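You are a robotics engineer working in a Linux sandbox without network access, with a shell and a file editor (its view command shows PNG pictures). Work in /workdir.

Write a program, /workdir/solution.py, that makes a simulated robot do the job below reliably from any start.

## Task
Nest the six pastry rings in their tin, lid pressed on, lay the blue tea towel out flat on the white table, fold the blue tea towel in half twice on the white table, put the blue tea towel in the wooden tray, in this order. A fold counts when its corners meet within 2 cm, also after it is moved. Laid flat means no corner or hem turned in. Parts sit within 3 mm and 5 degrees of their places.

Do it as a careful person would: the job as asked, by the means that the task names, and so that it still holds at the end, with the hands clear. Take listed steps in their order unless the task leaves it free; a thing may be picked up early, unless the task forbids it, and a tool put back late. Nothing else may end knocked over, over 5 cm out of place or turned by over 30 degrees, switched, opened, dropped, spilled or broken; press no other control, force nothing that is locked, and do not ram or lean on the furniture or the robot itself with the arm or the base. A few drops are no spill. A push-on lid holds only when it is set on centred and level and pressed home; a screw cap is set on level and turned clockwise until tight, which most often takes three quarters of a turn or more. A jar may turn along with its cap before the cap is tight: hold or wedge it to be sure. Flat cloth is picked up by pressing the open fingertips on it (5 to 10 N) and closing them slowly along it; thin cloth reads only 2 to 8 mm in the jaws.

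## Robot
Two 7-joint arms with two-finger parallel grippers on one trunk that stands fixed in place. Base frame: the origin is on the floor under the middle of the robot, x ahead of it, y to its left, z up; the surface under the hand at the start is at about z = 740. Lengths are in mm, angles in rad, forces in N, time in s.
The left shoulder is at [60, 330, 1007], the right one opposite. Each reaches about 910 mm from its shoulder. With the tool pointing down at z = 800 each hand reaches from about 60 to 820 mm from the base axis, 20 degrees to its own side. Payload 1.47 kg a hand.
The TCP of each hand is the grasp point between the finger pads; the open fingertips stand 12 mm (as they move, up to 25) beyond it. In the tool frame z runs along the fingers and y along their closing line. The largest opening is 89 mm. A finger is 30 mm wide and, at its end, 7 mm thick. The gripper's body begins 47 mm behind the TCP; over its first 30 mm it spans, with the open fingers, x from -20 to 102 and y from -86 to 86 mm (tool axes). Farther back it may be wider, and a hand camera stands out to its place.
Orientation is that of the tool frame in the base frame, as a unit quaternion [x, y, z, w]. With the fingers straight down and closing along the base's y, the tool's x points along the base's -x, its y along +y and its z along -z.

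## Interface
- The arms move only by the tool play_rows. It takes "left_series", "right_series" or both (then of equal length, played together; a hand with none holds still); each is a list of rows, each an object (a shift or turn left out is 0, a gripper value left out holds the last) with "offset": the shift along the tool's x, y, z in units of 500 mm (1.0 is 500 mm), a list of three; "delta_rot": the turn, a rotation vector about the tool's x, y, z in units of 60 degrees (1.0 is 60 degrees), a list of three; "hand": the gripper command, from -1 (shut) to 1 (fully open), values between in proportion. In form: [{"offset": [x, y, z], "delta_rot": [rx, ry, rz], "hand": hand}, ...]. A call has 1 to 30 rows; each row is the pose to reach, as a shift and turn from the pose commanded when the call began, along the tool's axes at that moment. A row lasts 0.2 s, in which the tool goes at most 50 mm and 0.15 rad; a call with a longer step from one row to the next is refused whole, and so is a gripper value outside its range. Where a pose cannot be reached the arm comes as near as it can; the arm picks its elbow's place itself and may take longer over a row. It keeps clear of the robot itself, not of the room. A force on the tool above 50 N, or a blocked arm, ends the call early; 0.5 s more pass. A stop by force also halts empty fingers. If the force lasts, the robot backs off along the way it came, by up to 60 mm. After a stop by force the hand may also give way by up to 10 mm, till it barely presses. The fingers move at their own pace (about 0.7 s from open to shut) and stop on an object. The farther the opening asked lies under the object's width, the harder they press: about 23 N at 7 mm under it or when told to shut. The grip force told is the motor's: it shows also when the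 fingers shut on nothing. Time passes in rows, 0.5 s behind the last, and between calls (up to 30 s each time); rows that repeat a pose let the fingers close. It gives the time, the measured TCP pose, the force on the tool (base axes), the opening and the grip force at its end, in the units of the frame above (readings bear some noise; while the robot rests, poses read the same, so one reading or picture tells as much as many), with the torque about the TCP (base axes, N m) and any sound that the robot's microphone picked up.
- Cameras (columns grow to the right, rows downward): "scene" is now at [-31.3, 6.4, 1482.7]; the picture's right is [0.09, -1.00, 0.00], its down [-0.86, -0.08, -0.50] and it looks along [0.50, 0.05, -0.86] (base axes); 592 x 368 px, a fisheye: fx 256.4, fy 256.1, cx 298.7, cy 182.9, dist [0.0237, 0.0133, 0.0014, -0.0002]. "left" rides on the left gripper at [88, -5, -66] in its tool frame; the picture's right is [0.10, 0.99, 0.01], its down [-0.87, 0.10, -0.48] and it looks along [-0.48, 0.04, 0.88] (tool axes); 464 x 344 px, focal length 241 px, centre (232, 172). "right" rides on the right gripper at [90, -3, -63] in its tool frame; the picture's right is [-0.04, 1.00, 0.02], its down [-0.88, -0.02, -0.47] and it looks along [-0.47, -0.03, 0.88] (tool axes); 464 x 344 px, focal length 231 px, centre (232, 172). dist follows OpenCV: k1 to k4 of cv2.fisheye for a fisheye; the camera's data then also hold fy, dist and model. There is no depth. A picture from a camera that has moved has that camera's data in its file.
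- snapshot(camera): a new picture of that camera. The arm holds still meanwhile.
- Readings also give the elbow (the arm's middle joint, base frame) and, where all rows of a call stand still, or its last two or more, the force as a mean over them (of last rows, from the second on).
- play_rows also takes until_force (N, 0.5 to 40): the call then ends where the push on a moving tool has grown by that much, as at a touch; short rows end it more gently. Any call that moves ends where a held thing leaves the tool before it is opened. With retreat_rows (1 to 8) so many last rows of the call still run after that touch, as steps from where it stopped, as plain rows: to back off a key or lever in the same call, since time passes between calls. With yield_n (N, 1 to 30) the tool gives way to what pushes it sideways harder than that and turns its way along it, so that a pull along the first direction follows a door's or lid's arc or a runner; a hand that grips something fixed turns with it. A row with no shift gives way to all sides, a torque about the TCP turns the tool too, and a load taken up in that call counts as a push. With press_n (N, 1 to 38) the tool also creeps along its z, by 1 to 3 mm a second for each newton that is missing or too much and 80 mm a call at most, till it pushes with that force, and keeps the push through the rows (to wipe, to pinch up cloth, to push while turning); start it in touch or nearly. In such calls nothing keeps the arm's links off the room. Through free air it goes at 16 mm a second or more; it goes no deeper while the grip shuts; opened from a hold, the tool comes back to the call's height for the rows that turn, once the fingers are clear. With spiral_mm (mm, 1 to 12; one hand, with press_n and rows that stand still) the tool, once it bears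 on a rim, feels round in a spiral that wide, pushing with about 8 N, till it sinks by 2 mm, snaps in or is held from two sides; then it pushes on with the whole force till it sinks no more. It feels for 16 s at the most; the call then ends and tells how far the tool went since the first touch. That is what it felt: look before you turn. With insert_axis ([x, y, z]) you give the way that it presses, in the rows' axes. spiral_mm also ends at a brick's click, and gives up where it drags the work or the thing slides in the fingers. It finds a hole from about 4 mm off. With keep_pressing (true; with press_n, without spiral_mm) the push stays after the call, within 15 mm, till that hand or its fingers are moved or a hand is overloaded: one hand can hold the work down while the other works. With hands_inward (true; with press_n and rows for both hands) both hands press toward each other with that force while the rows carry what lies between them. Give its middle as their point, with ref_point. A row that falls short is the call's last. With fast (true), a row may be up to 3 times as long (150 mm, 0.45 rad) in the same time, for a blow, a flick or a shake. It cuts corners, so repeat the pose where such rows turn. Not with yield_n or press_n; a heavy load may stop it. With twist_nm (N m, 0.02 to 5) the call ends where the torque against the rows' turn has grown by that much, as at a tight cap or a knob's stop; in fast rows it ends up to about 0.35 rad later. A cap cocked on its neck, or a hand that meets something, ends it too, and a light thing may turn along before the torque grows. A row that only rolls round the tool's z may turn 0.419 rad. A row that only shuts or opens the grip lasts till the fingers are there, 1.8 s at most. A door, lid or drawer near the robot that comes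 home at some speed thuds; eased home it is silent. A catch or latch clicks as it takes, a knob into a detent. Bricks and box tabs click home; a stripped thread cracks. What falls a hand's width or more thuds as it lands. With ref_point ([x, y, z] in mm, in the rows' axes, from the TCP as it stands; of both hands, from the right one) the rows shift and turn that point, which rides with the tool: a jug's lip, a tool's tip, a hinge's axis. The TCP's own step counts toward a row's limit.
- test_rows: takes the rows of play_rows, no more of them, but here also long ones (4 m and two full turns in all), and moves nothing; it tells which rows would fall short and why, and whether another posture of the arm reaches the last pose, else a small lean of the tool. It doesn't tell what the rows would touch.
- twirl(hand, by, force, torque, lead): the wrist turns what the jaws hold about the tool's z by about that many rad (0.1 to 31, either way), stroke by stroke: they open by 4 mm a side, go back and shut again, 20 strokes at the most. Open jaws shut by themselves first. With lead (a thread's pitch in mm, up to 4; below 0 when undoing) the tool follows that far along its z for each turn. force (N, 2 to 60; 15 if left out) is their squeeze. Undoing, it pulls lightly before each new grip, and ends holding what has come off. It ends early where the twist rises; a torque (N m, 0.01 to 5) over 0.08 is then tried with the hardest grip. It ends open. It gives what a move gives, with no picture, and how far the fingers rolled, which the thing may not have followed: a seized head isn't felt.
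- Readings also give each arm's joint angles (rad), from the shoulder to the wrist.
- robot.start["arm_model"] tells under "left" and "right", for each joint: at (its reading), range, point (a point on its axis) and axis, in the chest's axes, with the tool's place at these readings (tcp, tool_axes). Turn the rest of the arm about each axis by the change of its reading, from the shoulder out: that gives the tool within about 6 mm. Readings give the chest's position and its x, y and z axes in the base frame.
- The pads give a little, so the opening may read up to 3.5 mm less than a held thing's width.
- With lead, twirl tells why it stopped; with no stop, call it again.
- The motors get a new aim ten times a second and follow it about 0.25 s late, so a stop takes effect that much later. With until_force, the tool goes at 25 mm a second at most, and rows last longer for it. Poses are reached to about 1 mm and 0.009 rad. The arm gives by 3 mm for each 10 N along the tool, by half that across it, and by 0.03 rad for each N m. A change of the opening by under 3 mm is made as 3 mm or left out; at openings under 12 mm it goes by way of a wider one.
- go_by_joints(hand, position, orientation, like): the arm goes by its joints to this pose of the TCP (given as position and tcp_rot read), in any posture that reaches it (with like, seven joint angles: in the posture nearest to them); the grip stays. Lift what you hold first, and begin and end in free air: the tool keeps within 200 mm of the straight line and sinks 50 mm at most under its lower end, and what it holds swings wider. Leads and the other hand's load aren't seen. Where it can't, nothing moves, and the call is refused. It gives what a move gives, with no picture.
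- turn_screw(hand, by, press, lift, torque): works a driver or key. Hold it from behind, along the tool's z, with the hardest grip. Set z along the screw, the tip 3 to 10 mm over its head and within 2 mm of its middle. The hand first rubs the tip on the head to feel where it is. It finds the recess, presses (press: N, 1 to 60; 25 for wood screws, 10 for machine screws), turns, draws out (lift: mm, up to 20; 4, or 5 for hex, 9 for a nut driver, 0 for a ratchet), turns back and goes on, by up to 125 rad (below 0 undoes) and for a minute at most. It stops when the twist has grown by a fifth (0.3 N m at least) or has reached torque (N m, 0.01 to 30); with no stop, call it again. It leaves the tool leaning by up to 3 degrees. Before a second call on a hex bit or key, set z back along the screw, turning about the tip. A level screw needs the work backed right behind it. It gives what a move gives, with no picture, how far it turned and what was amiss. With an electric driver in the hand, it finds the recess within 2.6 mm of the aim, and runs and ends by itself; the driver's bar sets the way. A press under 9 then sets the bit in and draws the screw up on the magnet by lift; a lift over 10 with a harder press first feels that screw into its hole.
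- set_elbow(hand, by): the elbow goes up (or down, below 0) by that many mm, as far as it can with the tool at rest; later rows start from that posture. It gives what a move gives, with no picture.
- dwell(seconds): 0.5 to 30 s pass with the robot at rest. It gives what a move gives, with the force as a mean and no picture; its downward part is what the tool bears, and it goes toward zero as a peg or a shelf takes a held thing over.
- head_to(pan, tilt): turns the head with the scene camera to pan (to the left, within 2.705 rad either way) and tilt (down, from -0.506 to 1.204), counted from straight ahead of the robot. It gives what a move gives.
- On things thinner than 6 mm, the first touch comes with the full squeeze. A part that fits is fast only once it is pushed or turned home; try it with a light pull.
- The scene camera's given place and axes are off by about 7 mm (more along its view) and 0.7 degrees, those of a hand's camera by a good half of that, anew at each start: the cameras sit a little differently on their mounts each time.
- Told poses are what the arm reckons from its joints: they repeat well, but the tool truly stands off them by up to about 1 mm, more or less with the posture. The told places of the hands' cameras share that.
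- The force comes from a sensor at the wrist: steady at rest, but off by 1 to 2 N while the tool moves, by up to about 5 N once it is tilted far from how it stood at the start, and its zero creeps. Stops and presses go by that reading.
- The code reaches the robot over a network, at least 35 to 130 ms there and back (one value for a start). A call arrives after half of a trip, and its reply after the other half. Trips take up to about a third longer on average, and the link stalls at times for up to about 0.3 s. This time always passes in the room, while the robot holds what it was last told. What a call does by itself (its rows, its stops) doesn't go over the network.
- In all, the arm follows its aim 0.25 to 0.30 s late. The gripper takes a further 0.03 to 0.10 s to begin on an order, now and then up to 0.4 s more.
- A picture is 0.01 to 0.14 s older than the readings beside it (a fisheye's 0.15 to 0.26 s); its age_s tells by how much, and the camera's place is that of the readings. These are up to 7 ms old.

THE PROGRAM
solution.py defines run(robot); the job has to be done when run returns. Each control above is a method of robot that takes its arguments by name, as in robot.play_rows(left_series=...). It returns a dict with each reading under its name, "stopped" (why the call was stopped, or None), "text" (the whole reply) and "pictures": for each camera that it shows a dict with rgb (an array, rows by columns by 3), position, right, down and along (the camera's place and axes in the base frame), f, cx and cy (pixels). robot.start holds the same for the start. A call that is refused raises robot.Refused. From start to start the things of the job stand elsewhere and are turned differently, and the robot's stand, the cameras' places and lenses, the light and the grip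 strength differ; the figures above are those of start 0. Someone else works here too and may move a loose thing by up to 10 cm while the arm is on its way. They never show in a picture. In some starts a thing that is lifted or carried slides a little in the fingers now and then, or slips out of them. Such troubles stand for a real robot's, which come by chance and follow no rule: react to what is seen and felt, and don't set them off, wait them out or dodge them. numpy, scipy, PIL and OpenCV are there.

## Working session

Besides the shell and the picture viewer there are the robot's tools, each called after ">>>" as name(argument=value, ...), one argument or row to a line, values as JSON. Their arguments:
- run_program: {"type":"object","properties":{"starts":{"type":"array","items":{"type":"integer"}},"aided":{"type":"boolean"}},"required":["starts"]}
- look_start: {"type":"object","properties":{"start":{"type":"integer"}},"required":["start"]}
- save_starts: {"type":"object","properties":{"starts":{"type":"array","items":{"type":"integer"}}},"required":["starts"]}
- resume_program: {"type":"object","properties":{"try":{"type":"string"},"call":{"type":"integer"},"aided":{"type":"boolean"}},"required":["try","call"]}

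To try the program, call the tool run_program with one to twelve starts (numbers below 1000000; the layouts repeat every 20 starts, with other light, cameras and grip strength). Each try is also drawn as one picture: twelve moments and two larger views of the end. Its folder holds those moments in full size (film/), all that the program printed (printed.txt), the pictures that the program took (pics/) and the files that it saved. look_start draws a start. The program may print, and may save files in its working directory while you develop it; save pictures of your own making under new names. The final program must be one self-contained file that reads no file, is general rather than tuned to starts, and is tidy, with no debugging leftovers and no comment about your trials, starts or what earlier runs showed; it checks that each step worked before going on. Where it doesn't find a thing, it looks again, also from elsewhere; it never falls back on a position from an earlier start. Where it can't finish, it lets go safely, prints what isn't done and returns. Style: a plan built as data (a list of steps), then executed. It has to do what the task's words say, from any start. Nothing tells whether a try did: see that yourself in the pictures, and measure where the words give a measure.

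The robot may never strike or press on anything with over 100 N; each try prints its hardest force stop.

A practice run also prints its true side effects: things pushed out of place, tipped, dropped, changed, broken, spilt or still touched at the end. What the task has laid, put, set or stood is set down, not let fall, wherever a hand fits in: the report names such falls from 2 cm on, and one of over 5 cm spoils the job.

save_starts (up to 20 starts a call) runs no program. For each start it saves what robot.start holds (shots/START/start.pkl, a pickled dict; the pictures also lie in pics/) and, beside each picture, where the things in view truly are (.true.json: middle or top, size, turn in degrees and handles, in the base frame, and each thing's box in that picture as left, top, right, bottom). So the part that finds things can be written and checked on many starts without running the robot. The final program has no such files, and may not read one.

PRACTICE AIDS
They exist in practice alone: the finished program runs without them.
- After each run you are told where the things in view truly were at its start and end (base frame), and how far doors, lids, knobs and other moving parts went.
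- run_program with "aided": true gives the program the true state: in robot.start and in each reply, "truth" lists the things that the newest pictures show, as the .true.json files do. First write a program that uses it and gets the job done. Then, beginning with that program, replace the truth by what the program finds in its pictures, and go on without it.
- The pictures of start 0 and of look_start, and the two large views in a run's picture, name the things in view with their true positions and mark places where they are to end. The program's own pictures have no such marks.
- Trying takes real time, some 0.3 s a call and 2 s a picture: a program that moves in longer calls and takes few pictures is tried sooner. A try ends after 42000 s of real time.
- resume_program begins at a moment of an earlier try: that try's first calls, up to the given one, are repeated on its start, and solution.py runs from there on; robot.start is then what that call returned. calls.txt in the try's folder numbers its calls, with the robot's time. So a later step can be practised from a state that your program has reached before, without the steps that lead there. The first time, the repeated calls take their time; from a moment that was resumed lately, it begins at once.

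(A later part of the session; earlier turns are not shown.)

```bash
cd /workdir && cat src/72_towel.py
```

```text
class TowelWork:
    """Spreads the towel in the lane between the tin and the tray, folds it and puts it away."""

    def __init__(self, bench):
        self.bench, self.rig, self.hands = bench, bench.rig, Hands(bench)
        self.tried = []  # the tips at which the towel, as it lies, did not come up
        self.tray_home = None  # where the tray belongs, while it is elsewhere

    @cached_property
    def lane(self):
        """The frame of the free lane: from the front edge, along its middle."""
        table, (left, right) = self.bench.table, self.bench.lane_sides()
        return Frame(table.place((0, max((left + right) / 2, left - TOWEL_WIDTH / 2 - 55))), table.yaw)

    def abreast(self, depth, height, span, turns=(1, 1), lean=0.0, swing=0.0, tilts=(0.0, 0.0), across=0.0):
        """Both hands side by side over the lane.

        turns: each wrist's outward turn, in right angles. lean: the fingers point ahead by this much.
        swing: the pair is turned about its middle. tilts: each hand's fingers point inward by this much.
        """
        line = Frame(self.lane.place((depth, across)), self.lane.yaw + swing)
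        return {hand: self.hands.spot(hand, line.place((0, SIDE[hand] * span / 2)), height,
                                      line.yaw + SIDE[hand] * turned * np.pi / 2, (lean, -SIDE[hand] * inward) @ line.axes)
                for hand, turned, inward in zip(HANDS, turns, tilts)}

    # Looking

    def border(self, views, centre=None, half=380.0, cell=1.5, height=3.0):
        grid = Grid.around(self.lane.place((250, 0)) if centre is None else centre, half, cell)
        return outline(towel_mask(views, grid, self.bench.z + height, self.bench.table), grid)

    def look_down(self, hand, xy, height, yaw):
        """A picture of a place from a hand that stands this high."""
        self.hands.carry({hand: self.hands.spot(hand, xy + (45 - 0.3 * height) * heading(yaw), height, yaw)},
                         step=45, hold=1, opening=OPEN)
        return self.rig.look(hand)

    def survey(self, depth, height, across=0.0):
        """Pictures from both hands over the lane."""
        self.hands.carry(self.abreast(depth, height, 250, tilts=(0.35, 0.35), across=across), step=45, hold=1, opening=OPEN)
        self.rig.relax(HANDS)
        return [self.rig.look(hand) for hand in HANDS]

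    def sheet(self, folds, slack=14.0):
        """The towel's outline in the lane, which has to be that of so many folds, and the pictures that show it."""
        depth, height, length, width = SHAPES[folds]
        views = self.survey(depth, height)
        across = self.lane.local(self.border(views))[:, 1].mean()
        if abs(across) > 50:
            views = self.survey(depth, height, across)
        sheet = fit_sheet(self.border(views), self.lane.yaw)
        for near, far in ((0, 1), (3, 2)):
            side = sheet.corners[near] - sheet.corners[far]
            if folds and self.lane.local(sheet.corners[near])[0] < 5 and np.linalg.norm(side) > length - OVERHANG - 24:
                sheet.corners[near] = sheet.corners[far] + (length - 2) * unit(side)
        if not sheet.measures(length, width, slack) or self.bench.off_tray(sheet.corners).min() < 0:
            raise Stuck("the towel does not lie " + ("squarely folded" if folds else "flat"))
        return sheet, views

    # Finding a short edge

    def take_tip(self, hand, tip, turned):
        """Look at a tip from close by and pinch it; if it stays down, reach lower with the outer finger."""
        for rise in (0.0, 3.5):
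            view = self.look_down(hand, tip.place, 125, self.hands.across(hand, tip, turned))
            border = self.border([view], tip.place, 130, 1.0)
            outward = border @ -tip.inward - 3 * np.maximum(np.linalg.norm(border - tip.place, axis=1) - 30, 0)
            close = tip_at(border, int(outward.argmax()))
            if distance(close.place, tip.place) > 55 or self.hands.room(close.place) < ELBOW_ROOM - 7:
                raise Stuck("the towel's tip was no longer in its place")
            with suppress(Stuck):
                return self.hands.scoop({hand: close}, turned, 46, rise)
            self.hands.release([hand], 52)
        raise Stuck("the towel's tip did not come up")

    def take_any_tip(self, middle):
        """Pinch a tip, if possible an open corner of one layer, or else the towel's middle; gives the hand."""
        bench = self.bench
        bench.park("left")
        views = [self.look_down("right", middle + (0, 10), 360, -np.pi / 2)]
        border = self.border(views, middle)

        def strain(tip, hand):
            return max(distance(tip.place, SHOULDER[hand]) - FULL_REACH, 0) - 0.02 * SIDE[hand] * self.lane.local(tip.place)[1]

        def merit(choice):
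            tip = choice[0]
            misses = sum(distance(tip.place, place) < 40 for place in self.tried)
            return (1000 * corner_likeness(views, tip, bench.z + 3) - 0.4 * self.lane.local(tip.place)[0]
                    - strain(*choice) - 400 * misses)

        choices = [(tip, min(HANDS, key=partial(strain, tip))) for tip in find_tips(border) if self.hands.room(tip.place) > ELBOW_ROOM]
        if not choices:
            self.hands.gather({"right": (border.mean(axis=0), -np.pi / 2)}, 60, floor=TRAY_FLOOR + 5)
            return "right"
        for spare in range(min(len(choices), 3))[::-1]:
            tip, hand = max(choices, key=merit)
            self.tried.append(tip.place)
            bench.park(OTHER[hand])
            self.take_tip(hand, tip, 0)
            if self.rig.opening(hand) < ONE_PLEAT or not spare:
                return hand
            self.rig.shift([hand], z=-12)
            self.hands.release([hand], 52)
            self.rig.shift([hand], z=70)

    def take_lowest_corner(self, hand):
        """Draw the lowest corner of the hanging towel out over the table and pinch it; gives how far it hung."""
        hands, lane, holder, side = self.hands, self.lane, OTHER[hand], SIDE[hand]

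        def held(across, height):
            return hands.spot(holder, lane.place((140, side * across)), height, lane.yaw - 0.4 * side)

        aside, yaw = lane.place((140, side * 310)), lane.yaw + side * 1.5 * np.pi
        hands.carry({holder: [hands.spot(holder, hands.tips(holder), 130), held(60, 600)],
                     hand: [hands.spot(hand, lane.place((200, side * 350)), 240),
                            hands.spot(hand, aside, 240, yaw, 0.55 * heading(yaw))]})
        self.tried.clear()
        hands.release([hand], OPEN)
        plane = Grid((-160, 200), (160, 550), 2.0)
        squares = blue_squares(hanging_dye(self.rig.look(hand), hands.tips(holder), lane.axes[0], plane), plane)
        length = plane.xy[squares, 1].max(initial=280) + 12
        hands.carry({holder: [held(140, length + 40), held(0, length - 40), held(-230, length - 215)]}, step=25)
        view = self.look_down(hand, lane.place((140, side * 90)), 250, yaw)
        tip = farthest_tip(self.border([view], lane.place((140, side * 60)), 250), side * lane.axes[1])
        if side * lane.local(tip.place)[1] < -30 or self.hands.room(tip.place) < ELBOW_ROOM:
            raise Stuck("the towel's lowest corner did not come to lie in the open")
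        self.take_tip(hand, tip, 2)
        return length

    def open_tips(self, view):
        """The tips that lie free in front of the hands."""
        with suppress(Stuck):
            return [tip for tip in find_tips(self.border([view]))
                    if self.lane.local(tip.place)[0] < 260 and self.hands.room(tip.place) > ELBOW_ROOM]
        return []

    def lay_loose_corners(self, length):
        """Spread the hands and trail the towel's loose corners onto the table behind them.

        The hand next to the uppermost corner keeps its hold and is given; the other one lets go.
        """
        hands, lane = self.hands, self.lane

        def ridge(depth, height, span):
            return {hand: hands.spot(hand, lane.place((depth, SIDE[hand] * span / 2 - 15)), height) for hand in HANDS}

        hands.carry(ridge(90, 350, hands.span()))
        span = hands.stretch(min(length - 15, 480))
        hands.carry(together(ridge(20, 350, span), ridge(100, 270, span), ridge(350, 125, span)), step=25)
        tips = [lane.local(tip.place) for tip in self.open_tips(self.rig.look("scene"))]
        keeper = HANDS[int(min(tips, key=tuple)[1] < -15)] if tips else min(HANDS, key=self.rig.opening)
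        self.lay_down(OTHER[keeper])
        return keeper

    def lay_down(self, hand):
        """Lay one hand's part of the towel down at the back, and raise the hand."""
        hands, place = self.hands, self.lane.place((330, 145 * SIDE[hand] - 15))
        hands.carry({hand: hands.spot(hand, place, 40)})
        hands.release([hand], 50)
        hands.carry({hand: hands.spot(hand, place, 180)}, step=45)

    def take_next_corner(self, hand):
        """Pinch the loose corner that shares a short edge with the other hand's; False if it does not show."""
        lane, held = self.lane, self.hands.tips(OTHER[hand])
        view = self.look_down(hand, lane.place((160, -40 * SIDE[hand])), 250, lane.yaw + SIDE[hand] * np.pi)

        def misfit(tip):
            return abs(distance(at(tip.place, self.bench.z), held) - TOWEL_WIDTH + 70) + 50 * abs(tip.angle - np.pi / 2)

        tips = [tip for tip in self.open_tips(view) if misfit(tip) < 75]
        if tips:
            self.take_tip(hand, min(tips, key=misfit), 1)
        else:
            self.bench.park(hand)
        return bool(tips)

    def take_short_edge(self, middle):
        """Pass the towel from hand to hand till they have the corners of a short edge; gives the hand that had its first."""
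        keeper = self.take_any_tip(middle)
        for _ in range(7):
            length = self.take_lowest_corner(OTHER[keeper])
            if length > TOWEL_LENGTH - 20:
                keeper = self.lay_loose_corners(length)
                if not self.take_next_corner(OTHER[keeper]):
                    continue
                if self.rig.opening(keeper) < ONE_PLEAT:
                    return keeper
            keeper = OTHER[keeper]
            self.hands.carry({keeper: self.hands.spot(keeper, self.lane.place((160, 70 * SIDE[keeper])), 110)})
            self.lay_down(OTHER[keeper])
        raise Stuck("no short edge of the towel was found")

    def hanging_width(self):
        top, plane = at(self.lane.place((HANG_DEPTH, 0)), self.bench.z + HANG), Grid((-220, 90), (220, 240), 3.0)
        dye = ndimage.uniform_filter(hanging_dye(self.rig.look("scene"), top, self.lane.axes[1], plane), 5)
        mask = largest_patch(ndimage.grey_closing(dye, 7) > max(0.15, 0.3 * np.percentile(dye, 99)))
        return mask.sum(axis=0).mean() * plane.cell

    def untwist(self, keeper):
        """Turn the hand whose corner was not seen till the towel hangs wide; gives the hands' span and turns."""
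        swivel = [turns[::SIDE[keeper]] for turns in ((0.7, 1.2), (0.9, 1.6), (2.2, 1.6), (3, 1.2))]
        self.hands.carry(self.abreast(HANG_DEPTH, 220, 250, (0.5, 1)[::SIDE[keeper]]))
        widths = [0.0]
        for slack, stages in ((235, swivel[:1]), (205, swivel), (205, swivel[::-1])):
            self.hands.carry(together(*[self.abreast(HANG_DEPTH, HANG, slack, turns) for turns in stages]))
            span = self.hands.stretch(265)
            widths.append(self.hanging_width())
            if widths[-1] > TOWEL_WIDTH - 32 or widths[-1] > widths[-2] > 0:
                break
        return span, stages[-1]

    # Laying out, folding and putting away

    def end_corners(self, end):
        """The corners of the towel's far (1) or near (-1) end, which is slid clear of the things beside it."""
        for needed in (ELBOW_ROOM, ELBOW_ROOM, ELBOW_ROOM - 5):
            border = self.border(self.survey(170 + 50 * end, 200))
            tips = {hand: corner_toward(border, (end, SIDE[hand]) @ self.lane.axes) for hand in HANDS}
            left, right = (tips[hand].place for hand in HANDS)
            if not -70 < distance(left, right) - TOWEL_WIDTH < 14 or not any(tip.square for tip in tips.values()):
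                break
            if min(self.hands.room(left), self.hands.room(right)) > needed:
                return tips
            start = Frame((left + right) / 2, bearing(left - right) - np.pi / 2)
            if min(self.hands.room(start.place((-40 * end, side * SLIDE_SPAN / 2))) for side in (1, -1)) < 20:
                break
            aside = np.clip(-self.lane.local(start.origin)[1], -40, 40)
            self.hands.slide(start, Frame(start.place((30, aside)), self.lane.yaw), -40 * end)
        raise Stuck("the corners of the towel's end do not lie open")

    def hang(self, tips):
        """Raise the towel by two corners and draw them apart; gives the hands' span and turns, which keep the cameras apart."""
        hands = self.hands
        with suppress(Stuck):
            hands.scoop(tips, 1, 38)
        missed = [hand for hand in HANDS if not EMPTY < self.rig.opening(hand) < 18]
        if missed:
            hands.release(missed, 52)
        for hand in missed:
            self.take_tip(hand, tips[hand], 1)
        span = min(hands.span() - 3, 265)
        turns = [np.interp(span, (190, 240, 260), (1.5, 1.3, 1))] * 2
        hands.carry(self.abreast(HANG_DEPTH, HANG, span, turns))
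        return hands.stretch(300), turns

    def open_out(self):
        """Get hold of a short edge and trail the other one flat over the table."""
        self.bench.park(*HANDS)
        border, near = self.border([self.rig.look("scene")], half=600, cell=3.0), None
        if cv2.contourArea(border.astype(np.float32)) > 0.66 * TOWEL_LENGTH * TOWEL_WIDTH:
            with suppress(Stuck):
                near = self.end_corners(-1)
        span, turns = self.hang(near) if near else self.untwist(self.take_short_edge(border.mean(axis=0)))
        self.hands.carry(together(*[self.abreast(depth, height, span, turns) for depth, height in
                                    ((490, 475), (240, 360), (-30, 200), (130, 120), (130, 30))]))
        self.hands.release(HANDS, 50)
        self.hands.carry(self.abreast(130, 140, span, turns), step=45)

    def lay_flat(self):
        """Take the towel up by the corners that lie open, and draw it flat over the table's front edge."""
        hands = self.hands
        hands.uncurl(self.end_corners(1))
        span, turns = self.hang(self.end_corners(1))
        way = [self.abreast(depth, height, span, turns) for depth, height in ((-45, HANG), (-45, 420), (60, 370), (240, 180))]
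        hands.carry(together(*way, self.abreast(410, 50, span, (1.3, 1.3)), self.abreast(480, 16, span, (1.5, 1.5), 0.4)))
        hands.release(HANDS, 30)
        self.rig.shift(HANDS, z=35, opening=60)

    def draw_back(self):
        """Draw the flat towel back by its near end, which unrolls the tips that were pinched."""
        start = self.sheet(0, 30)[0].frame
        self.hands.slide(start, Frame(start.place((-24, 0)), start.yaw), 38 - TOWEL_LENGTH / 2)

    def square_up(self):
        """Press the corners flat by pairs, and draw out the shorter diagonal till the towel lies square."""
        for round_ in range(3):
            sheet, _ = self.sheet(0, 16)
            skew = distance(*sheet.corners[::2]) - distance(*sheet.corners[1::2]) - FOLD_SKEW
            short, long = ({"left": sheet.tip(index + 2), "right": sheet.tip(index)} for index in (int(skew > 0), int(skew <= 0)))
            if not round_:
                self.hands.press(long)
            elif abs(skew) < 5:
                return
            self.hands.press(short, pull=min(2 + 0.45 * abs(skew), 10))

    def spread(self):
        self.open_out()
        self.lay_flat()
        self.draw_back()
        self.square_up()

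    def check_flat(self):
        if self.sheet(0)[0].blunt[1:3].max() > 13:
            raise Stuck("a corner of the towel is turned in")

    def fold(self):
        """Lift the towel by the middles of its long edges and draw both halves over the front edge together."""
        hands, lane = self.hands, self.lane
        sheet, views = self.sheet(0)
        left, right = edge_middles(views, sheet.corners, self.bench.z + 3)
        crease = Frame((left + right) / 2, (2 * sheet.frame.yaw + bearing(left - right) - np.pi / 2) / 3)
        span, drop = distance(left, right) - 32, TOWEL_LENGTH / 2
        hands.gather({hand: (crease.place((ahead, SIDE[hand] * span / 2)), crease.yaw + SIDE[hand] * np.pi / 2)
                      for hand, ahead in zip(HANDS, (-1.5, 2))}, 46)
        held, end = partial(self.abreast, span=span - 3), drop - 14
        hands.carry({hand: shifted(self.rig.aim[hand], -2 * SIDE[hand] * crease.axes[1], drop - 20) for hand in HANDS})
        hands.carry(together(held(lane.local(crease.origin)[0], drop + 25), held(-45, drop + 25), held(-45, drop - 50),
                             held(40, drop - 75), held(115, 120), held(end - 55, 55, lean=-0.2),
                             held(end - 28, 25, lean=-0.5), held(end, 12, lean=-0.5)), step=25)
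        hands.release(HANDS, 26)
        hands.carry(together(held(end + 22, 52, lean=-0.5), held(end, 130)))

    def slide_to_edge(self, folds, across=-10):
        """Slide the folded towel till its loose ends overhang the table; gives its corners."""
        lane, length = self.lane, SHAPES[folds][2]
        for _ in range(4):
            sheet, _ = self.sheet(folds, 20)
            if np.abs(lane.local(sheet.corners[[0, 3]])[:, 0] + OVERHANG).max() < 9:
                return sheet.corners
            goal = Frame(lane.place((length / 2 - OVERHANG - 3, across)), lane.yaw)
            if folds == 1:
                self.hands.slide(sheet.frame, goal, -35)
            else:
                self.bench.park("left")
                self.hands.slide(sheet.frame, goal, -15, ["right"])
        raise Stuck("the towel did not slide to the table's edge")

    def lying_end(self):
        """The frame of the end that lies on the table below the hands: its origin is the right corner."""
        lane = self.lane
        border = self.border([self.rig.look(hand) for hand in HANDS], lane.place((100, 0)), 220, 1.0)
        depth, across = lane.local(border).T
        middle = np.abs(across) < 70
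        end = middle & (depth < depth[middle].min(initial=200) + 50)
        if end.sum() < 50:
            raise Stuck("the towel's end did not come to lie on the table")
        slope, offset = np.polyfit(across[end], depth[end], 1)
        edge = Frame(lane.place((offset, 0)), lane.yaw - slope)
        ahead, aside = edge.local(border).T
        side = (np.abs(ahead - 35) < 20) & (aside < 0)
        if not side.any():
            raise Stuck("the towel's end does not lie open")
        return Frame(edge.place((0, np.median(aside[side]))), edge.yaw)

    def fold_again(self):
        """Lift the folded towel by one side, trail the other side onto the table and lay the first back on it."""
        hands, lane = self.hands, self.lane
        corners = self.slide_to_edge(1)
        crease, loose = corners[2:]
        edge, width = Frame(loose, bearing(crease - loose)), distance(crease, loose)
        swings = np.linspace(-np.pi / 2, 0, 6)
        hands.carry(together(*[self.abreast(130, 150, 290, (2.5, 1), swing=swing) for swing in swings[[2, 0]]]), step=45)
        hands.carry({"left": hands.spot("left", crease, 100), "right": hands.spot("right", loose, 100)})
        beside = hands.clasp("right", loose, 1)
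        hands.carry({"right": hands.spot("right", beside - 48 * lane.axes[1], 20, lean=-0.35 * lane.axes[1])})
        hands.scoop({"left": Tip(crease, unit((-1, -1) @ edge.axes), np.pi / 2)}, 1.5, 46, 1.5)
        grips = {"left": np.array([27, width - 31]), "right": np.array([36, edge.local(beside)[0] - 3])}
        held = partial(self.abreast, span=grips["left"][1] - grips["right"][1] - 3, turns=(3, 1), tilts=(0.25, 0))
        hands.carry(together(held(130, 200, swing=swings[0]), *[held(130, 335, swing=swing) for swing in swings]), step=25)
        hands.carry(together(held(-45, 335), held(-45, 250), held(40, 225), held(325, 125)), step=25)
        end = Frame(lane.place((100, -(grips["left"][1] + grips["right"][1]) / 2)), lane.yaw)

        def over(ahead, height, lean, turns=(2.5, 1)):
            return {hand: hands.spot(hand, end.place(grips[hand] + (ahead + 3, 2.5)), height, end.yaw + SIDE[hand] * turned * np.pi / 2,
                                     slant @ end.axes) for hand, turned, slant in zip(HANDS, turns, ((lean / 4, -0.25), (lean, 0)))}

        for _ in range(2):
            hands.carry(over(100, 110, 0, (3, 1)), step=15, hold=1)
            end = self.lying_end()
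        hands.carry(together(over(60, 85, 0.3), over(20, 50, 0.5)), step=15)
        self.rig.move(over(0, 20, 0.5), step=5, hold=1, until_force=10)
        hands.release(HANDS, 30)
        hands.carry(over(-25, 50, 0.5), opening=70)
        hands.carry(over(20, 130, 0))
        hands.press({"right": Tip(end.origin, unit((1, 1) @ end.axes), np.pi / 2)}, floor=5)

    def slide_tray(self, *route):
        """Take the tray by the wall that faces the lane and slide it through these frames."""
        bench, hands, rig = self.bench, self.hands, self.rig

        def at_wall(tray, height=16):
            return hands.spot("right", tray.place((-30, (TRAY_SIZE[1] - TRAY_WALL) / 2 - 3)), height, tray.yaw - np.pi)

        bench.travel({"right": at_wall(bench.tray, 40)}, opening=46)
        if not rig.go("right", at_wall(bench.tray), step=5, until_force=5):
            raise Stuck("the fingers did not get over the tray's wall")
        rig.grip(["right"], 0)
        if rig.opening("right") > EMPTY:
            rig.go("right", *map(at_wall, route), step=20, hold=1)
        rig.grip(["right"], 30)
        rig.shift(["right"], z=60)
        bench.look_at_tray(route[-1])
        if distance(bench.tray.origin, route[-1].origin) > 25:
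            raise Stuck("the tray did not slide along")
        bench.tray = route[-1]

    def tray_route(self):
        """The tray's way from beside the lane, behind the towel, till it lies across the lane."""
        stations = [*np.linspace((350, -320, 0), (350, -130, np.pi / 2), 7), (295, -10, np.pi / 2)]
        return [Frame(self.lane.place((depth, across)), self.lane.yaw + turned) for depth, across, turned in stations]

    def put_away(self):
        """Draw the tray up, take the folded towel by both of its open corners and trail it in."""
        bench, hands, lane = self.bench, self.hands, self.lane
        aside = max(range(0, 131, 10), key=lambda by: min(bench.table.place((0, by - TOWEL_LENGTH / 4))[0], EDGE_ROOM))
        corners = self.slide_to_edge(2, lane.local(bench.table.origin)[1] + aside)
        bench.find_tray()
        self.tray_home = self.tray_home or bench.tray
        self.slide_tray(*self.tray_route())

        start = lane.local(corners[[0, 3]].mean(axis=0))
        goal = lane.local(bench.tray.place((0, TOWEL_WIDTH / 4 - 9)))

        def held(edge, ahead, height, span, tilt=0.5):
            return self.abreast(edge[0] + 5 + ahead, height, span, (2, 2), tilts=(tilt, tilt), across=edge[1])

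        for height in (200, 100):
            hands.carry(held(start, 0.3 * height, height, 220, CLASP_TILT), step=45)
        for hand, corner in (("right", corners[0]), ("left", corners[3])):
            hands.clasp(hand, corner, SIDE[hand])
            self.rig.shift([hand], -14 * SIDE[hand] * lane.axes[1], 4)
        span, rise = hands.span(), ((20, 45), (72, 100), (150, 150), (175, 170), (175, 220))
        hands.carry(together(*[held(start, *stage, span) for stage in rise]), step=20)
        hands.carry(together(*[held(goal, *stage, span) for stage in rise[::-1]]), step=20)
        hands.carry(held(goal, 0, 22, span + 4), step=10, hold=1)
        hands.release(HANDS, 30)
        hands.carry(held(goal, 0, 56, 200), opening=70)
        hands.carry(held(goal, 20, 110, 260))
        hands.press({hand: Tip(lane.place(goal + (0, SIDE[hand] * TOWEL_LENGTH / 4)), unit((1, -SIDE[hand]) @ lane.axes), np.pi / 2)
                     for hand in HANDS}, floor=TRAY_FLOOR + 5, turned=2.5)

    def check_put_away(self):
        bench = self.bench
        view = bench.find_tray()
        sheet = fit_sheet(self.border([view], bench.tray.origin, 260, height=TRAY_FLOOR + 5), bench.tray.yaw)
        if not sheet.measures(TOWEL_LENGTH / 2, TOWEL_WIDTH / 2, 24) or bench.off_tray(sheet.corners).max() > 10:
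            raise Stuck("the towel does not lie folded in the tray")

    def return_tray(self):
        if self.tray_home:
            self.bench.find_tray()
            route = [self.tray_home, *self.tray_route()]
            reached = np.argmin([distance(frame.origin, self.bench.tray.origin) for frame in route[1:]])
            self.slide_tray(*route[reached::-1])
            self.tray_home = None

    def check_tray_home(self):
        if self.tray_home:
            raise Stuck("the tray is not back in its place")
        self.check_put_away()

    def let_go(self):
        """Bring what the hands still hold of the towel down in the lane, put the tray back and clear the hands."""
        hands, rig = self.hands, self.rig

        def bring(depth, height):
            way = self.lane.place((depth, 0)) - np.mean([hands.tips(hand)[:2] for hand in hands.holding], axis=0)
            rig.move({hand: hands.spot(hand, hands.tips(hand)[:2] + way, height) for hand in hands.holding}, step=30)

        with suppress(Stuck):
            self.bench.park(*set(HANDS) - hands.holding)
        if any(hands.tips(hand)[2] > self.bench.z + 60 for hand in hands.holding):
            bring(150, 430)
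            for hand in [hand for hand in hands.holding if rig.opening(hand) < EMPTY]:
                hands.release([hand], OPEN)
                self.bench.park(hand)
            if hands.holding:
                bring(380, 65 if len(hands.holding) == 2 else 35)
        if hands.holding:
            hands.release(list(hands.holding), 50)
        self.return_tray()
        self.bench.park(*HANDS)
```

```bash
cd /workdir && cat src/90_plan.py && cat src/00_head.py && cat dev/mk.sh dev/y_base.py dev/lim.py dev/y6.py
```

```text
# ---------------------------------------------------------------- the plan


@dataclass
class Step:
    """A step of the job. Its functions raise Stuck where they fail.

    check: looks whether the step's result holds; the steps without one test theirs as they go.
    """
    name: str
    work: Callable
    let_go: Callable
    tries: int
    check: Optional[Callable] = None


def make_plan(bench):
    tin, towel, park = TinWork(bench), TowelWork(bench), partial(bench.park, *HANDS)
    return [
        Step("look over the table", bench.explore, park, 3),
        *[Step(f"nest the {name} ring", partial(tin.nest, radius), tin.let_go, 7)
          for name, radius in zip(RING_NAMES, RING_RADII)],
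        Step("press the lid on", tin.close, tin.let_go, 7),
        Step("lay the towel out flat", towel.spread, towel.let_go, 10, towel.check_flat),
        Step("fold the towel in half", towel.fold, towel.let_go, 5, partial(towel.sheet, 1)),
        Step("fold the towel in half again", towel.fold_again, towel.let_go, 5, partial(towel.sheet, 2)),
        Step("put the towel in the tray", towel.put_away, towel.let_go, 4, towel.check_put_away),
        Step("slide the tray back to its place", towel.return_tray, park, 4, towel.check_tray_home),
        Step("clear the hands", park, park, 2),
    ]


def succeeds(step, action):
    try:
        if action:
            action()
    except Stuck as trouble:
        print(f"{step.name}: {trouble}")
        return False
    return True


def run(robot):
    """Work through the plan; after a failure, go on behind the last step whose result holds."""
    plan, done = make_plan(Bench(robot)), 0
    while done < len(plan):
        step = plan[done]
        done += 1
        if succeeds(step, step.work) and succeeds(step, step.check):
            continue
        succeeds(step, step.let_go)
        step.tries -= 1
        if not step.check:
            done -= 1
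        while done and not succeeds(plan[done - 1], plan[done - 1].check):
            done -= 1
        if step.tries <= 0 and step in plan[done:]:
            print("Not done:", "; ".join(step.name for step in plan[done:-1]))
            return
    print("Done.")
"""Nest six pastry rings in their tin, close it, then spread, fold and put away a tea towel.

Lengths are in mm, angles in rad and forces in N; places are in the robot's base frame.
"""
from contextlib import suppress
from dataclasses import dataclass
from functools import cached_property, partial
from typing import Callable, Optional

import cv2
import numpy as np
from scipy import ndimage, optimize, signal
from scipy.spatial.distance import cdist
from scipy.spatial.transform import Rotation

HANDS = ("left", "right")
SIDE = {"left": 1, "right": -1}
OTHER = {"left": "right", "right": "left"}
SHOULDER = {hand: np.array([60.0, 330.0 * SIDE[hand]]) for hand in HANDS}
EASY_REACH = 630.0  # from the shoulder, seen from above, with the tool pointing down
FULL_REACH = 690.0
LEAST_REACH = 215.0  # from either shoulder to a wrist
SHOULDER_Z = 1007.0
ARM_LENGTH = 636.0  # from the shoulder to the wrist's bend, a little short of straight
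WRIST_CRANK = 76.0
WRIST_LENGTH = 247.0
WRIST_RANGE = 2.85
OPEN = 89.0
FINGER_WIDTH = 30.0
FINGER_THICKNESS = 7.0
ROUGH_TABLE_Z = 740.0

RING_NAMES = ("largest", "large", "medium", "small", "very small", "smallest")
RING_RADII = (29.5, 25.7, 21.9, 18.1, 14.3, 10.5)
RING_HEIGHT = 30.0
WALL = 1.8
TIN_RADIUS = 34.1
TIN_HEIGHT = 37.0
TIN_FLOOR = 4.0
LID_RADIUS = 37.0
LID_HEIGHT = 9.0
LID_SEAT = 30.0  # the height of the lid's lower edge on the closed tin
KNOB_RADIUS = 11.0
TRAY_SIZE = (300.0, 230.0)
TRAY_HEIGHT = 30.0
TRAY_FLOOR = 6.0
TRAY_WALL = 8.0
TOWEL_LENGTH = 470.0
TOWEL_WIDTH = 330.0
TOWEL_ROWS = 12  # of blue squares, each with a pale stripe on one side
STRIPE = 0.3  # the stripe's share of a row


class Stuck(Exception):
    """A step cannot be finished."""


#!/bin/bash
# usage: mk.sh experiment.py  -> solution.py = src + helpers + experiment
cd /workdir; cat src/*.py dev/x_base.py "$@" > solution.py; python3 -m py_compile solution.py
import inspect as _insp, traceback
def _fmt(x):
    if isinstance(x,Part): return 'Part(%s r%.0f %.2f)'%(r1(x.centre),x.radius,x.score)
    if isinstance(x,Tip): return 'Tip(%s to%.0f a%.2f)'%(r1(x.place),np.degrees(bearing(x.inward)),x.angle)
    if isinstance(x,Sheet): return 'Sheet(%s blunt%s sides%s flaw%.1f)'%(x.corners.astype(int).tolist(),x.blunt.round().astype(int).tolist(),np.linalg.norm(x.corners-np.roll(x.corners,-1,0),axis=1).astype(int).tolist(),x.flaw)
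    if isinstance(x,Frame): return 'Frame(%s %.1f)'%(r1(x.origin),np.degrees(x.yaw))
    if isinstance(x,np.ndarray): return str(r1(x)) if x.size<13 else 'array%s'%(x.shape,)
    if isinstance(x,(float,np.floating)): return '%.2f'%x
    if isinstance(x,(tuple,list)): return '('+', '.join(map(_fmt,x[:12]))+')'
    if isinstance(x,dict): return '{'+', '.join(k+':'+_fmt(v) for k,v in x.items())+'}'
    if isinstance(x,(View,Grid)) or hasattr(x,'rig'): return '.'
    return str(x)[:300]
def traced(f,name,after=None):
    def w(*a,**k):
        old=STATE['tag']; STATE['tag']=name
        try: r=f(*a,**k)
        finally: STATE['tag']=old
        log('<',name,_fmt(a),'->',_fmt(r),after(*a) if after else ''); return r
    return w
def trace(cls,*names,after=None):
    for n in names:
        if cls is None: globals()[n]=traced(globals()[n],n,after)
        else: setattr(cls,n,traced(getattr(cls,n),n,after))
def tintruth(*a):
    if 'ring tin' not in TRUTH: return ''
    c=np.array(TRUTH['ring tin']['centre'])
    return 'TRUE tin %s '%c[:2]+' '.join('%s%s/%s'%(k[:7],(np.array(t['centre'])-c).astype(int),t.get('tilt')) for k,t in TRUTH.items() if ('pastry' in k or 'lid' in k) and distance(t['centre'][:2],c[:2])<45)
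trace(Bench,'touch_table','find_tray','note','calibrate',after=lambda b,*a:_fmt((b.z,b.table,b.tray,b.parts)))
trace(None,'find_toppled'); trace(TinWork,'inspect','pick','stand_up','land','set_down','centre_ring','lower_into_tin')
trace(TinWork,'measure_nested','fetch',after=lambda t,*a:_fmt((t.tin,t.hollow))+tintruth())
trace(None,'trace_nested')
def _tw(*a):
    t=TRUTH.get('blue tea towel'); return 'TOWEL %s open %s'%(np.array(t['own_corners']).astype(int).tolist(),t['lies_open']) if t else ''
trace(TowelWork,*[n for n in vars(TowelWork) if n.startswith(('take_','open_','lay_','fold','put_','check','hang','square','sheet','slide','lying','untw','draw_','end_'))],after=_tw)
trace(None,'fit_sheet',after=_tw)
trace(Hands,'stretch','gather','scoop','clasp','uncurl','press','slide',after=lambda h,*a:_fmt([h.rig.opening(k) for k in HANDS]))
def save_state(b):
    log('STATE',STATE['calls'],repr(dict(z=float(b.z),table=(b.table.origin.tolist(),float(b.table.yaw)),tray=(b.tray.origin.tolist(),float(b.tray.yaw)),tin=b.tin.centre.tolist(),mount={h:m.tolist() for h,m in b.rig.mount.items()},white={h:m.tolist() for h,m in b.rig.white.items()})))
def load_state(b,s):
    b.z=s['z']; b.table=Frame(np.array(s['table'][0]),s['table'][1]); b.tray=Frame(np.array(s['tray'][0]),s['tray'][1]); b.tin=Part(np.array(s['tin']),TIN_RADIUS,1); b.rig.mount={h:np.array(m) for h,m in s['mount'].items()}; b.rig.white={h:np.array(m) for h,m in s['white'].items()}
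LIMIT_MIN=80
# full plan with logging and a wall-clock limit
T0=time.time(); LIMIT=LIMIT_MIN*60
_succ=succeeds; _mk=make_plan; B=[]
class TimeUp(Exception): pass
def make_plan(b): B.append(b); return _mk(b)
def succeeds(step,action):
    b=B[0]
    if action is step.work:
        if time.time()-T0>LIMIT and 'flat' in step.name: raise TimeUp
        if 'flat' in step.name and len(B)==1: B.append(0); save_state(b)
        log('STEP',step.name,'call',STATE['calls'],'min %.0f'%((time.time()-T0)/60))
    try:
        if action: action()
    except Stuck as e:
        log('STUCK',e); print(step.name+':',str(e)[-70:]); return False
    return True
def _after(name,cams):
    f=getattr(TowelWork,name)
    def w(self,*a):
        r=f(self,*a)
        for c in cams: snap(self.rig,c,'after_'+name)
        towel(name); return r
    setattr(TowelWork,name,w)
_after('lay_flat',HANDS)
_run=run
def run(robot):
    try: _run(robot)
    except TimeUp: print('time up')
```

```bash
cd /workdir && diff -u src_bak114/70_hands.py src/70_hands.py; diff -u src_bak114/72_towel.py src/72_towel.py; diff -u src_bak114/60_tin.py src/60_tin.py
```

```text
--- src_bak114/70_hands.py	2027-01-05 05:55:01.327039183 +0000
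+++ src/70_hands.py	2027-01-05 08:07:21.072669548 +0000
@@ -43,6 +43,11 @@
     def span(self):
         return distance(self.tips("left"), self.tips("right"))
 
+    def room(self, xy):
+        """How far a place lies from the tin, the tray and the drop in front of the table."""
+        bench = self.bench
+        return min(distance(xy, bench.tin.centre) - LID_RADIUS, bench.off_tray(xy), bench.table.local(xy)[0] + 15)
+
     def resting(self, hand, xy, yaw, opening, lean=(0.0, 0.0)):
         """The pose in which the lowest corner of the open fingertips is just over the table."""
         tool = self.spot(hand, xy, 0, yaw, lean)
@@ -63,11 +68,13 @@
         self.holding |= set(shapes)
         self.carry({hand: shifted(path[-1], z=22) for hand, path in paths.items()})
 
-    def scoop(self, tips, turned, opening, rise=0.0):
-        """Pinch at tips: the inner finger pins the cloth, and the outer one sweeps the tip up to it."""
+    def scoop(self, tips, turned, inset, rise=0.0):
+        """Pinch at tips: the inner finger pins the cloth this far in, and the outer one sweeps the tip up to it."""
+        opening = inset + np.clip(min(self.room(tip.place) for tip in tips.values()) - ELBOW_ROOM + 8, 6, 14)
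+
         def shape(hand, width):
             tip, tilt = tips[hand], min(np.arcsin(min(rise / (width + FINGER_THICKNESS), 1.0)), 0.36)
-            middle = tip.place + (opening - 6 - np.cos(tilt) * width / 2) * tip.inward
+            middle = tip.place + (inset - np.cos(tilt) * width / 2) * tip.inward
             tool = self.resting(hand, middle, self.across(hand, tip, turned), opening, tilt * tip.inward)
             return shifted(tool, z=np.sin(tilt) * (width - opening) / 2)
 
@@ -127,12 +134,22 @@
                 break
         return self.span()
 
+    def behind(self, tips, inset, height=0.0, opening=0.0, floor=0.0, turned=1.0):
+        """The poses with the fingertips this far in from tips and over the cloth."""
+        return {hand: shifted(self.resting(hand, tip.place + inset * tip.inward, self.across(hand, tip, turned), opening),
+                              z=floor + height) for hand, tip in tips.items()}
+
+    def uncurl(self, tips):
+        """Stroke tips down, pin them with the outer finger and arch the cloth behind them, against an upward crease."""
+        pads, openings = partial(self.behind, tips, opening=32), [32] * 4 + [24, 16, 8, 0, 0, 0]
+        self.carry(together(pads(53, 55), pads(53, 8), pads(23, 5), pads(23)), step=20, opening=32)
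+        self.rig.move(together(*[pads(23)] * len(openings)), opening=openings, press_n=7)
+        self.rig.grip(tips, 36)
+        self.carry(pads(23, 45))
+
     def press(self, tips, floor=0.0, pull=0.0, turned=1.0):
         """Stroke outward over tips with the shut fingers, press on them and draw them outward by `pull`."""
-        def pads(inset, height=0.0):
-            return {hand: shifted(self.resting(hand, tip.place + inset * tip.inward, self.across(hand, tip, turned), 0),
-                                  z=floor + height) for hand, tip in tips.items()}
-
+        pads = partial(self.behind, tips, floor=floor, turned=turned)
         self.carry(together(pads(48, 55), pads(48, 20)), step=25, opening=0)
         self.carry(together(pads(48, 6), pads(48, 6), pads(16, 6), pads(16, 3), pads(16, 0.5)), step=10)
         self.rig.move(together(*[pads(16)] * 7, *[pads(16 - pull)] * 3, pads(16 - pull / 2)), step=3, press_n=6)
--- src_bak114/72_towel.py	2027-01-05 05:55:01.327060603 +0000
+++ src/72_towel.py	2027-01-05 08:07:21.073023938 +0000
@@ -59,11 +59,6 @@
 
     # Finding a short edge
 
-    def room(self, xy):
-        """How far a place lies from the tin, the tray and the drop in front of the table."""
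-        bench = self.bench
-        return min(distance(xy, bench.tin.centre) - LID_RADIUS, bench.off_tray(xy), bench.table.local(xy)[0] + 15)
-
     def take_tip(self, hand, tip, turned):
         """Look at a tip from close by and pinch it; if it stays down, reach lower with the outer finger."""
         for rise in (0.0, 3.5):
@@ -71,10 +66,10 @@
             border = self.border([view], tip.place, 130, 1.0)
             outward = border @ -tip.inward - 3 * np.maximum(np.linalg.norm(border - tip.place, axis=1) - 30, 0)
             close = tip_at(border, int(outward.argmax()))
-            if distance(close.place, tip.place) > 55 or self.room(close.place) < ELBOW_ROOM - 7:
+            if distance(close.place, tip.place) > 55 or self.hands.room(close.place) < ELBOW_ROOM - 7:
                 raise Stuck("the towel's tip was no longer in its place")
             with suppress(Stuck):
-                return self.hands.scoop({hand: close}, turned, 52, rise)
+                return self.hands.scoop({hand: close}, turned, 46, rise)
             self.hands.release([hand], 52)
         raise Stuck("the towel's tip did not come up")
 
@@ -94,7 +89,7 @@
             return (1000 * corner_likeness(views, tip, bench.z + 3) - 0.4 * self.lane.local(tip.place)[0]
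                     - strain(*choice) - 400 * misses)
 
-        choices = [(tip, min(HANDS, key=partial(strain, tip))) for tip in find_tips(border) if self.room(tip.place) > ELBOW_ROOM]
+        choices = [(tip, min(HANDS, key=partial(strain, tip))) for tip in find_tips(border) if self.hands.room(tip.place) > ELBOW_ROOM]
         if not choices:
             self.hands.gather({"right": (border.mean(axis=0), -np.pi / 2)}, 60, floor=TRAY_FLOOR + 5)
             return "right"
@@ -128,15 +123,17 @@
         hands.carry({holder: [held(140, length + 40), held(0, length - 40), held(-230, length - 215)]}, step=25)
         view = self.look_down(hand, lane.place((140, side * 90)), 250, yaw)
         tip = farthest_tip(self.border([view], lane.place((140, side * 60)), 250), side * lane.axes[1])
-        if side * lane.local(tip.place)[1] < -30 or self.room(tip.place) < ELBOW_ROOM:
+        if side * lane.local(tip.place)[1] < -30 or self.hands.room(tip.place) < ELBOW_ROOM:
             raise Stuck("the towel's lowest corner did not come to lie in the open")
         self.take_tip(hand, tip, 2)
         return length
 
     def open_tips(self, view):
         """The tips that lie free in front of the hands."""
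-        return [tip for tip in find_tips(self.border([view]))
-                if self.lane.local(tip.place)[0] < 260 and self.room(tip.place) > ELBOW_ROOM]
+        with suppress(Stuck):
+            return [tip for tip in find_tips(self.border([view]))
+                    if self.lane.local(tip.place)[0] < 260 and self.hands.room(tip.place) > ELBOW_ROOM]
+        return []
 
     def lay_loose_corners(self, length):
         """Spread the hands and trail the towel's loose corners onto the table behind them.
@@ -194,11 +191,6 @@
             self.lay_down(OTHER[keeper])
         raise Stuck("no short edge of the towel was found")
 
-    def hang(self, span, limit, turns):
-        """Raise the towel by two corners and draw them apart; gives the span at which to carry it."""
-        self.hands.carry(self.abreast(HANG_DEPTH, HANG, span, turns))
-        return self.hands.stretch(limit)
-
     def hanging_width(self):
         top, plane = at(self.lane.place((HANG_DEPTH, 0)), self.bench.z + HANG), Grid((-220, 90), (220, 240), 3.0)
         dye = ndimage.uniform_filter(hanging_dye(self.rig.look("scene"), top, self.lane.axes[1], plane), 5)
@@ -207,61 +199,71 @@
 
     def untwist(self, keeper):
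         """Turn the hand whose corner was not seen till the towel hangs wide; gives the hands' span and turns."""
-        self.hands.carry(self.abreast(HANG_DEPTH, 220, 250, [0.5 if hand == keeper else 1 for hand in HANDS]))
-        widths, span = {}, 265
-        for turned in (0.7, 3):
-            turns = tuple(turned if hand == keeper else 1.2 for hand in HANDS)
-            span = self.hang(span - 30, 265, turns)
-            if span < 225:
-                raise Stuck("the hands do not have the towel by its corners")
-            widths[span, turns] = self.hanging_width()
-            if widths[span, turns] > TOWEL_WIDTH - 32:
+        swivel = [turns[::SIDE[keeper]] for turns in ((0.7, 1.2), (0.9, 1.6), (2.2, 1.6), (3, 1.2))]
+        self.hands.carry(self.abreast(HANG_DEPTH, 220, 250, (0.5, 1)[::SIDE[keeper]]))
+        widths = [0.0]
+        for slack, stages in ((235, swivel[:1]), (205, swivel), (205, swivel[::-1])):
+            self.hands.carry(together(*[self.abreast(HANG_DEPTH, HANG, slack, turns) for turns in stages]))
+            span = self.hands.stretch(265)
+            widths.append(self.hanging_width())
+            if widths[-1] > TOWEL_WIDTH - 32 or widths[-1] > widths[-2] > 0:
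                 break
-        span, turns = max(widths, key=widths.get)
-        self.hands.carry(self.abreast(HANG_DEPTH, HANG, span, turns))
-        return span, turns
+        return span, stages[-1]
 
-    def take_corners(self, depth, end):
-        """Pinch both corners of the towel's far (1) or near (-1) end, sliding it clear first; False unless they lie open."""
+    # Laying out, folding and putting away
+
+    def end_corners(self, end):
+        """The corners of the towel's far (1) or near (-1) end, which is slid clear of the things beside it."""
         for needed in (ELBOW_ROOM, ELBOW_ROOM, ELBOW_ROOM - 5):
-            border = self.border(self.survey(depth, 200))
-            tips = {hand: farthest_tip(border, (end, SIDE[hand]) @ self.lane.axes) for hand in HANDS}
+            border = self.border(self.survey(170 + 50 * end, 200))
+            tips = {hand: corner_toward(border, (end, SIDE[hand]) @ self.lane.axes) for hand in HANDS}
             left, right = (tips[hand].place for hand in HANDS)
-            if abs(distance(left, right) - TOWEL_WIDTH + 12) > 24 or not all(tip.square for tip in tips.values()):
+            if not -70 < distance(left, right) - TOWEL_WIDTH < 14 or not any(tip.square for tip in tips.values()):
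                 break
-            if min(self.room(left), self.room(right)) > needed:
-                self.hands.scoop(tips, 1, 44)
-                return True
+            if min(self.hands.room(left), self.hands.room(right)) > needed:
+                return tips
             start = Frame((left + right) / 2, bearing(left - right) - np.pi / 2)
-            if min(self.room(start.place((-40 * end, side * SLIDE_SPAN / 2))) for side in (1, -1)) < 20:
+            if min(self.hands.room(start.place((-40 * end, side * SLIDE_SPAN / 2))) for side in (1, -1)) < 20:
                 break
             aside = np.clip(-self.lane.local(start.origin)[1], -40, 40)
             self.hands.slide(start, Frame(start.place((30, aside)), self.lane.yaw), -40 * end)
-        return False
+        raise Stuck("the corners of the towel's end do not lie open")
+
+    def hang(self, tips):
+        """Raise the towel by two corners and draw them apart; gives the hands' span and turns, which keep the cameras apart."""
+        hands = self.hands
+        with suppress(Stuck):
+            hands.scoop(tips, 1, 38)
+        missed = [hand for hand in HANDS if not EMPTY < self.rig.opening(hand) < 18]
+        if missed:
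+            hands.release(missed, 52)
+        for hand in missed:
+            self.take_tip(hand, tips[hand], 1)
+        span = min(hands.span() - 3, 265)
+        turns = [np.interp(span, (190, 240, 260), (1.5, 1.3, 1))] * 2
+        hands.carry(self.abreast(HANG_DEPTH, HANG, span, turns))
+        return hands.stretch(300), turns
 
-    def open_out(self, middle):
+    def open_out(self):
         """Get hold of a short edge and trail the other one flat over the table."""
-        span, turns = self.untwist(self.take_short_edge(middle))
+        self.bench.park(*HANDS)
+        border, near = self.border([self.rig.look("scene")], half=600, cell=3.0), None
+        if cv2.contourArea(border.astype(np.float32)) > 0.66 * TOWEL_LENGTH * TOWEL_WIDTH:
+            with suppress(Stuck):
+                near = self.end_corners(-1)
+        span, turns = self.hang(near) if near else self.untwist(self.take_short_edge(border.mean(axis=0)))
         self.hands.carry(together(*[self.abreast(depth, height, span, turns) for depth, height in
                                     ((490, 475), (240, 360), (-30, 200), (130, 120), (130, 30))]))
         self.hands.release(HANDS, 50)
         self.hands.carry(self.abreast(130, 140, span, turns), step=45)
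 
-    # Laying out, folding and putting away
-
     def lay_flat(self):
-        """Take the towel up by two open corners and draw it flat over the table's front edge."""
+        """Take the towel up by the corners that lie open, and draw it flat over the table's front edge."""
         hands = self.hands
-        self.bench.park(*HANDS)
-        border = self.border([self.rig.look("scene")], half=600, cell=3.0)
-        nearly_flat = cv2.contourArea(border.astype(np.float32)) > 0.8 * TOWEL_LENGTH * TOWEL_WIDTH
-        if not (nearly_flat and self.take_corners(120, -1)):
-            self.open_out(border.mean(axis=0))
-            if not self.take_corners(220, 1):
-                raise Stuck("the towel's far corners do not lie open")
-        span = self.hang(265, 300, (1, 1))
-        hands.carry(together(*[self.abreast(depth, height, span, (turned, turned), lean) for depth, height, turned, lean in (
-            (-45, HANG, 1, 0), (-45, 420, 1, 0), (60, 370, 1, 0), (240, 180, 1, 0), (410, 50, 1.3, 0), (480, 16, 1.5, 0.4))]))
+        hands.uncurl(self.end_corners(1))
+        span, turns = self.hang(self.end_corners(1))
+        way = [self.abreast(depth, height, span, turns) for depth, height in ((-45, HANG), (-45, 420), (60, 370), (240, 180))]
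+        hands.carry(together(*way, self.abreast(410, 50, span, (1.3, 1.3)), self.abreast(480, 16, span, (1.5, 1.5), 0.4)))
         hands.release(HANDS, 30)
         self.rig.shift(HANDS, z=35, opening=60)
 
@@ -283,6 +285,7 @@
             self.hands.press(short, pull=min(2 + 0.45 * abs(skew), 10))
 
     def spread(self):
+        self.open_out()
         self.lay_flat()
         self.draw_back()
         self.square_up()
--- src_bak114/60_tin.py	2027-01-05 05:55:01.327171253 +0000
+++ src/60_tin.py	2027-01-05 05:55:01.344419668 +0000
@@ -13,7 +13,8 @@
     def __init__(self, bench):
         self.bench, self.rig = bench, bench.rig
         self.tin = None
-        self.handled = None  # the part that was last picked up
+        self.known = {}  # by radius: each part where it was first seen or last held
+        self.lid_lifted = False
         self.hollow = np.zeros(2)  # the innermost ring's centre, from the tin's
 
     def grip_yaw(self, hand, part):
@@ -46,16 +47,18 @@
     def locate(self, radius):
         """The part with this radius, and the hand over it; the table is searched again if it has gone."""
         bench = self.bench
+        for part in sorted(bench.parts, key=lambda part: -part.score):
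+            self.known.setdefault(part.radius, part)
         for depths in (None, *SWEEPS):
             if depths:
                 bench.park(*HANDS)
                 views = bench.sweep(depths)
                 bench.note(views)
-                if self.handled and all(part.radius != radius or part.score < 0.8 for part in bench.parts):
-                    if self.handled.radius == radius != LID_RADIUS:
-                        self.stand_up(self.handled, views["left"] + views["right"])
-                    elif (self.handled.radius, radius) == (LID_RADIUS, TIN_RADIUS):
-                        self.uncover(self.handled)
+                if all(part.radius != radius or part.score < 0.8 for part in bench.parts):
+                    if radius in RING_RADII and radius in self.known:
+                        self.stand_up(self.known[radius], views["left"] + views["right"])
+                    elif radius == TIN_RADIUS and self.lid_lifted:
+                        self.uncover(self.known[LID_RADIUS])
             tried = []
             for _ in range(4):
                 likely = [part for part in bench.parts if abs(part.radius - radius) < 5
@@ -78,7 +81,9 @@
         return tips_at(xy, self.bench.z + lift + tips, yaw, opening=2 * grip_radius(radius))
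 
     def pick(self, hand, part, grip, gap=13.0):
-        rig, width, self.handled = self.rig, 2 * grip_radius(part.radius), part
+        rig, width = self.rig, 2 * grip_radius(part.radius)
+        self.known[part.radius] = part
+        self.lid_lifted |= part.radius == LID_RADIUS
         rig.go(hand, shifted(grip, z=60), shifted(grip, z=GRIP_DEPTH + 16), step=25, opening=width + gap)
         if not rig.go(hand, grip, step=5, until_force=6):
             raise Stuck("the fingers met something beside a part")
```

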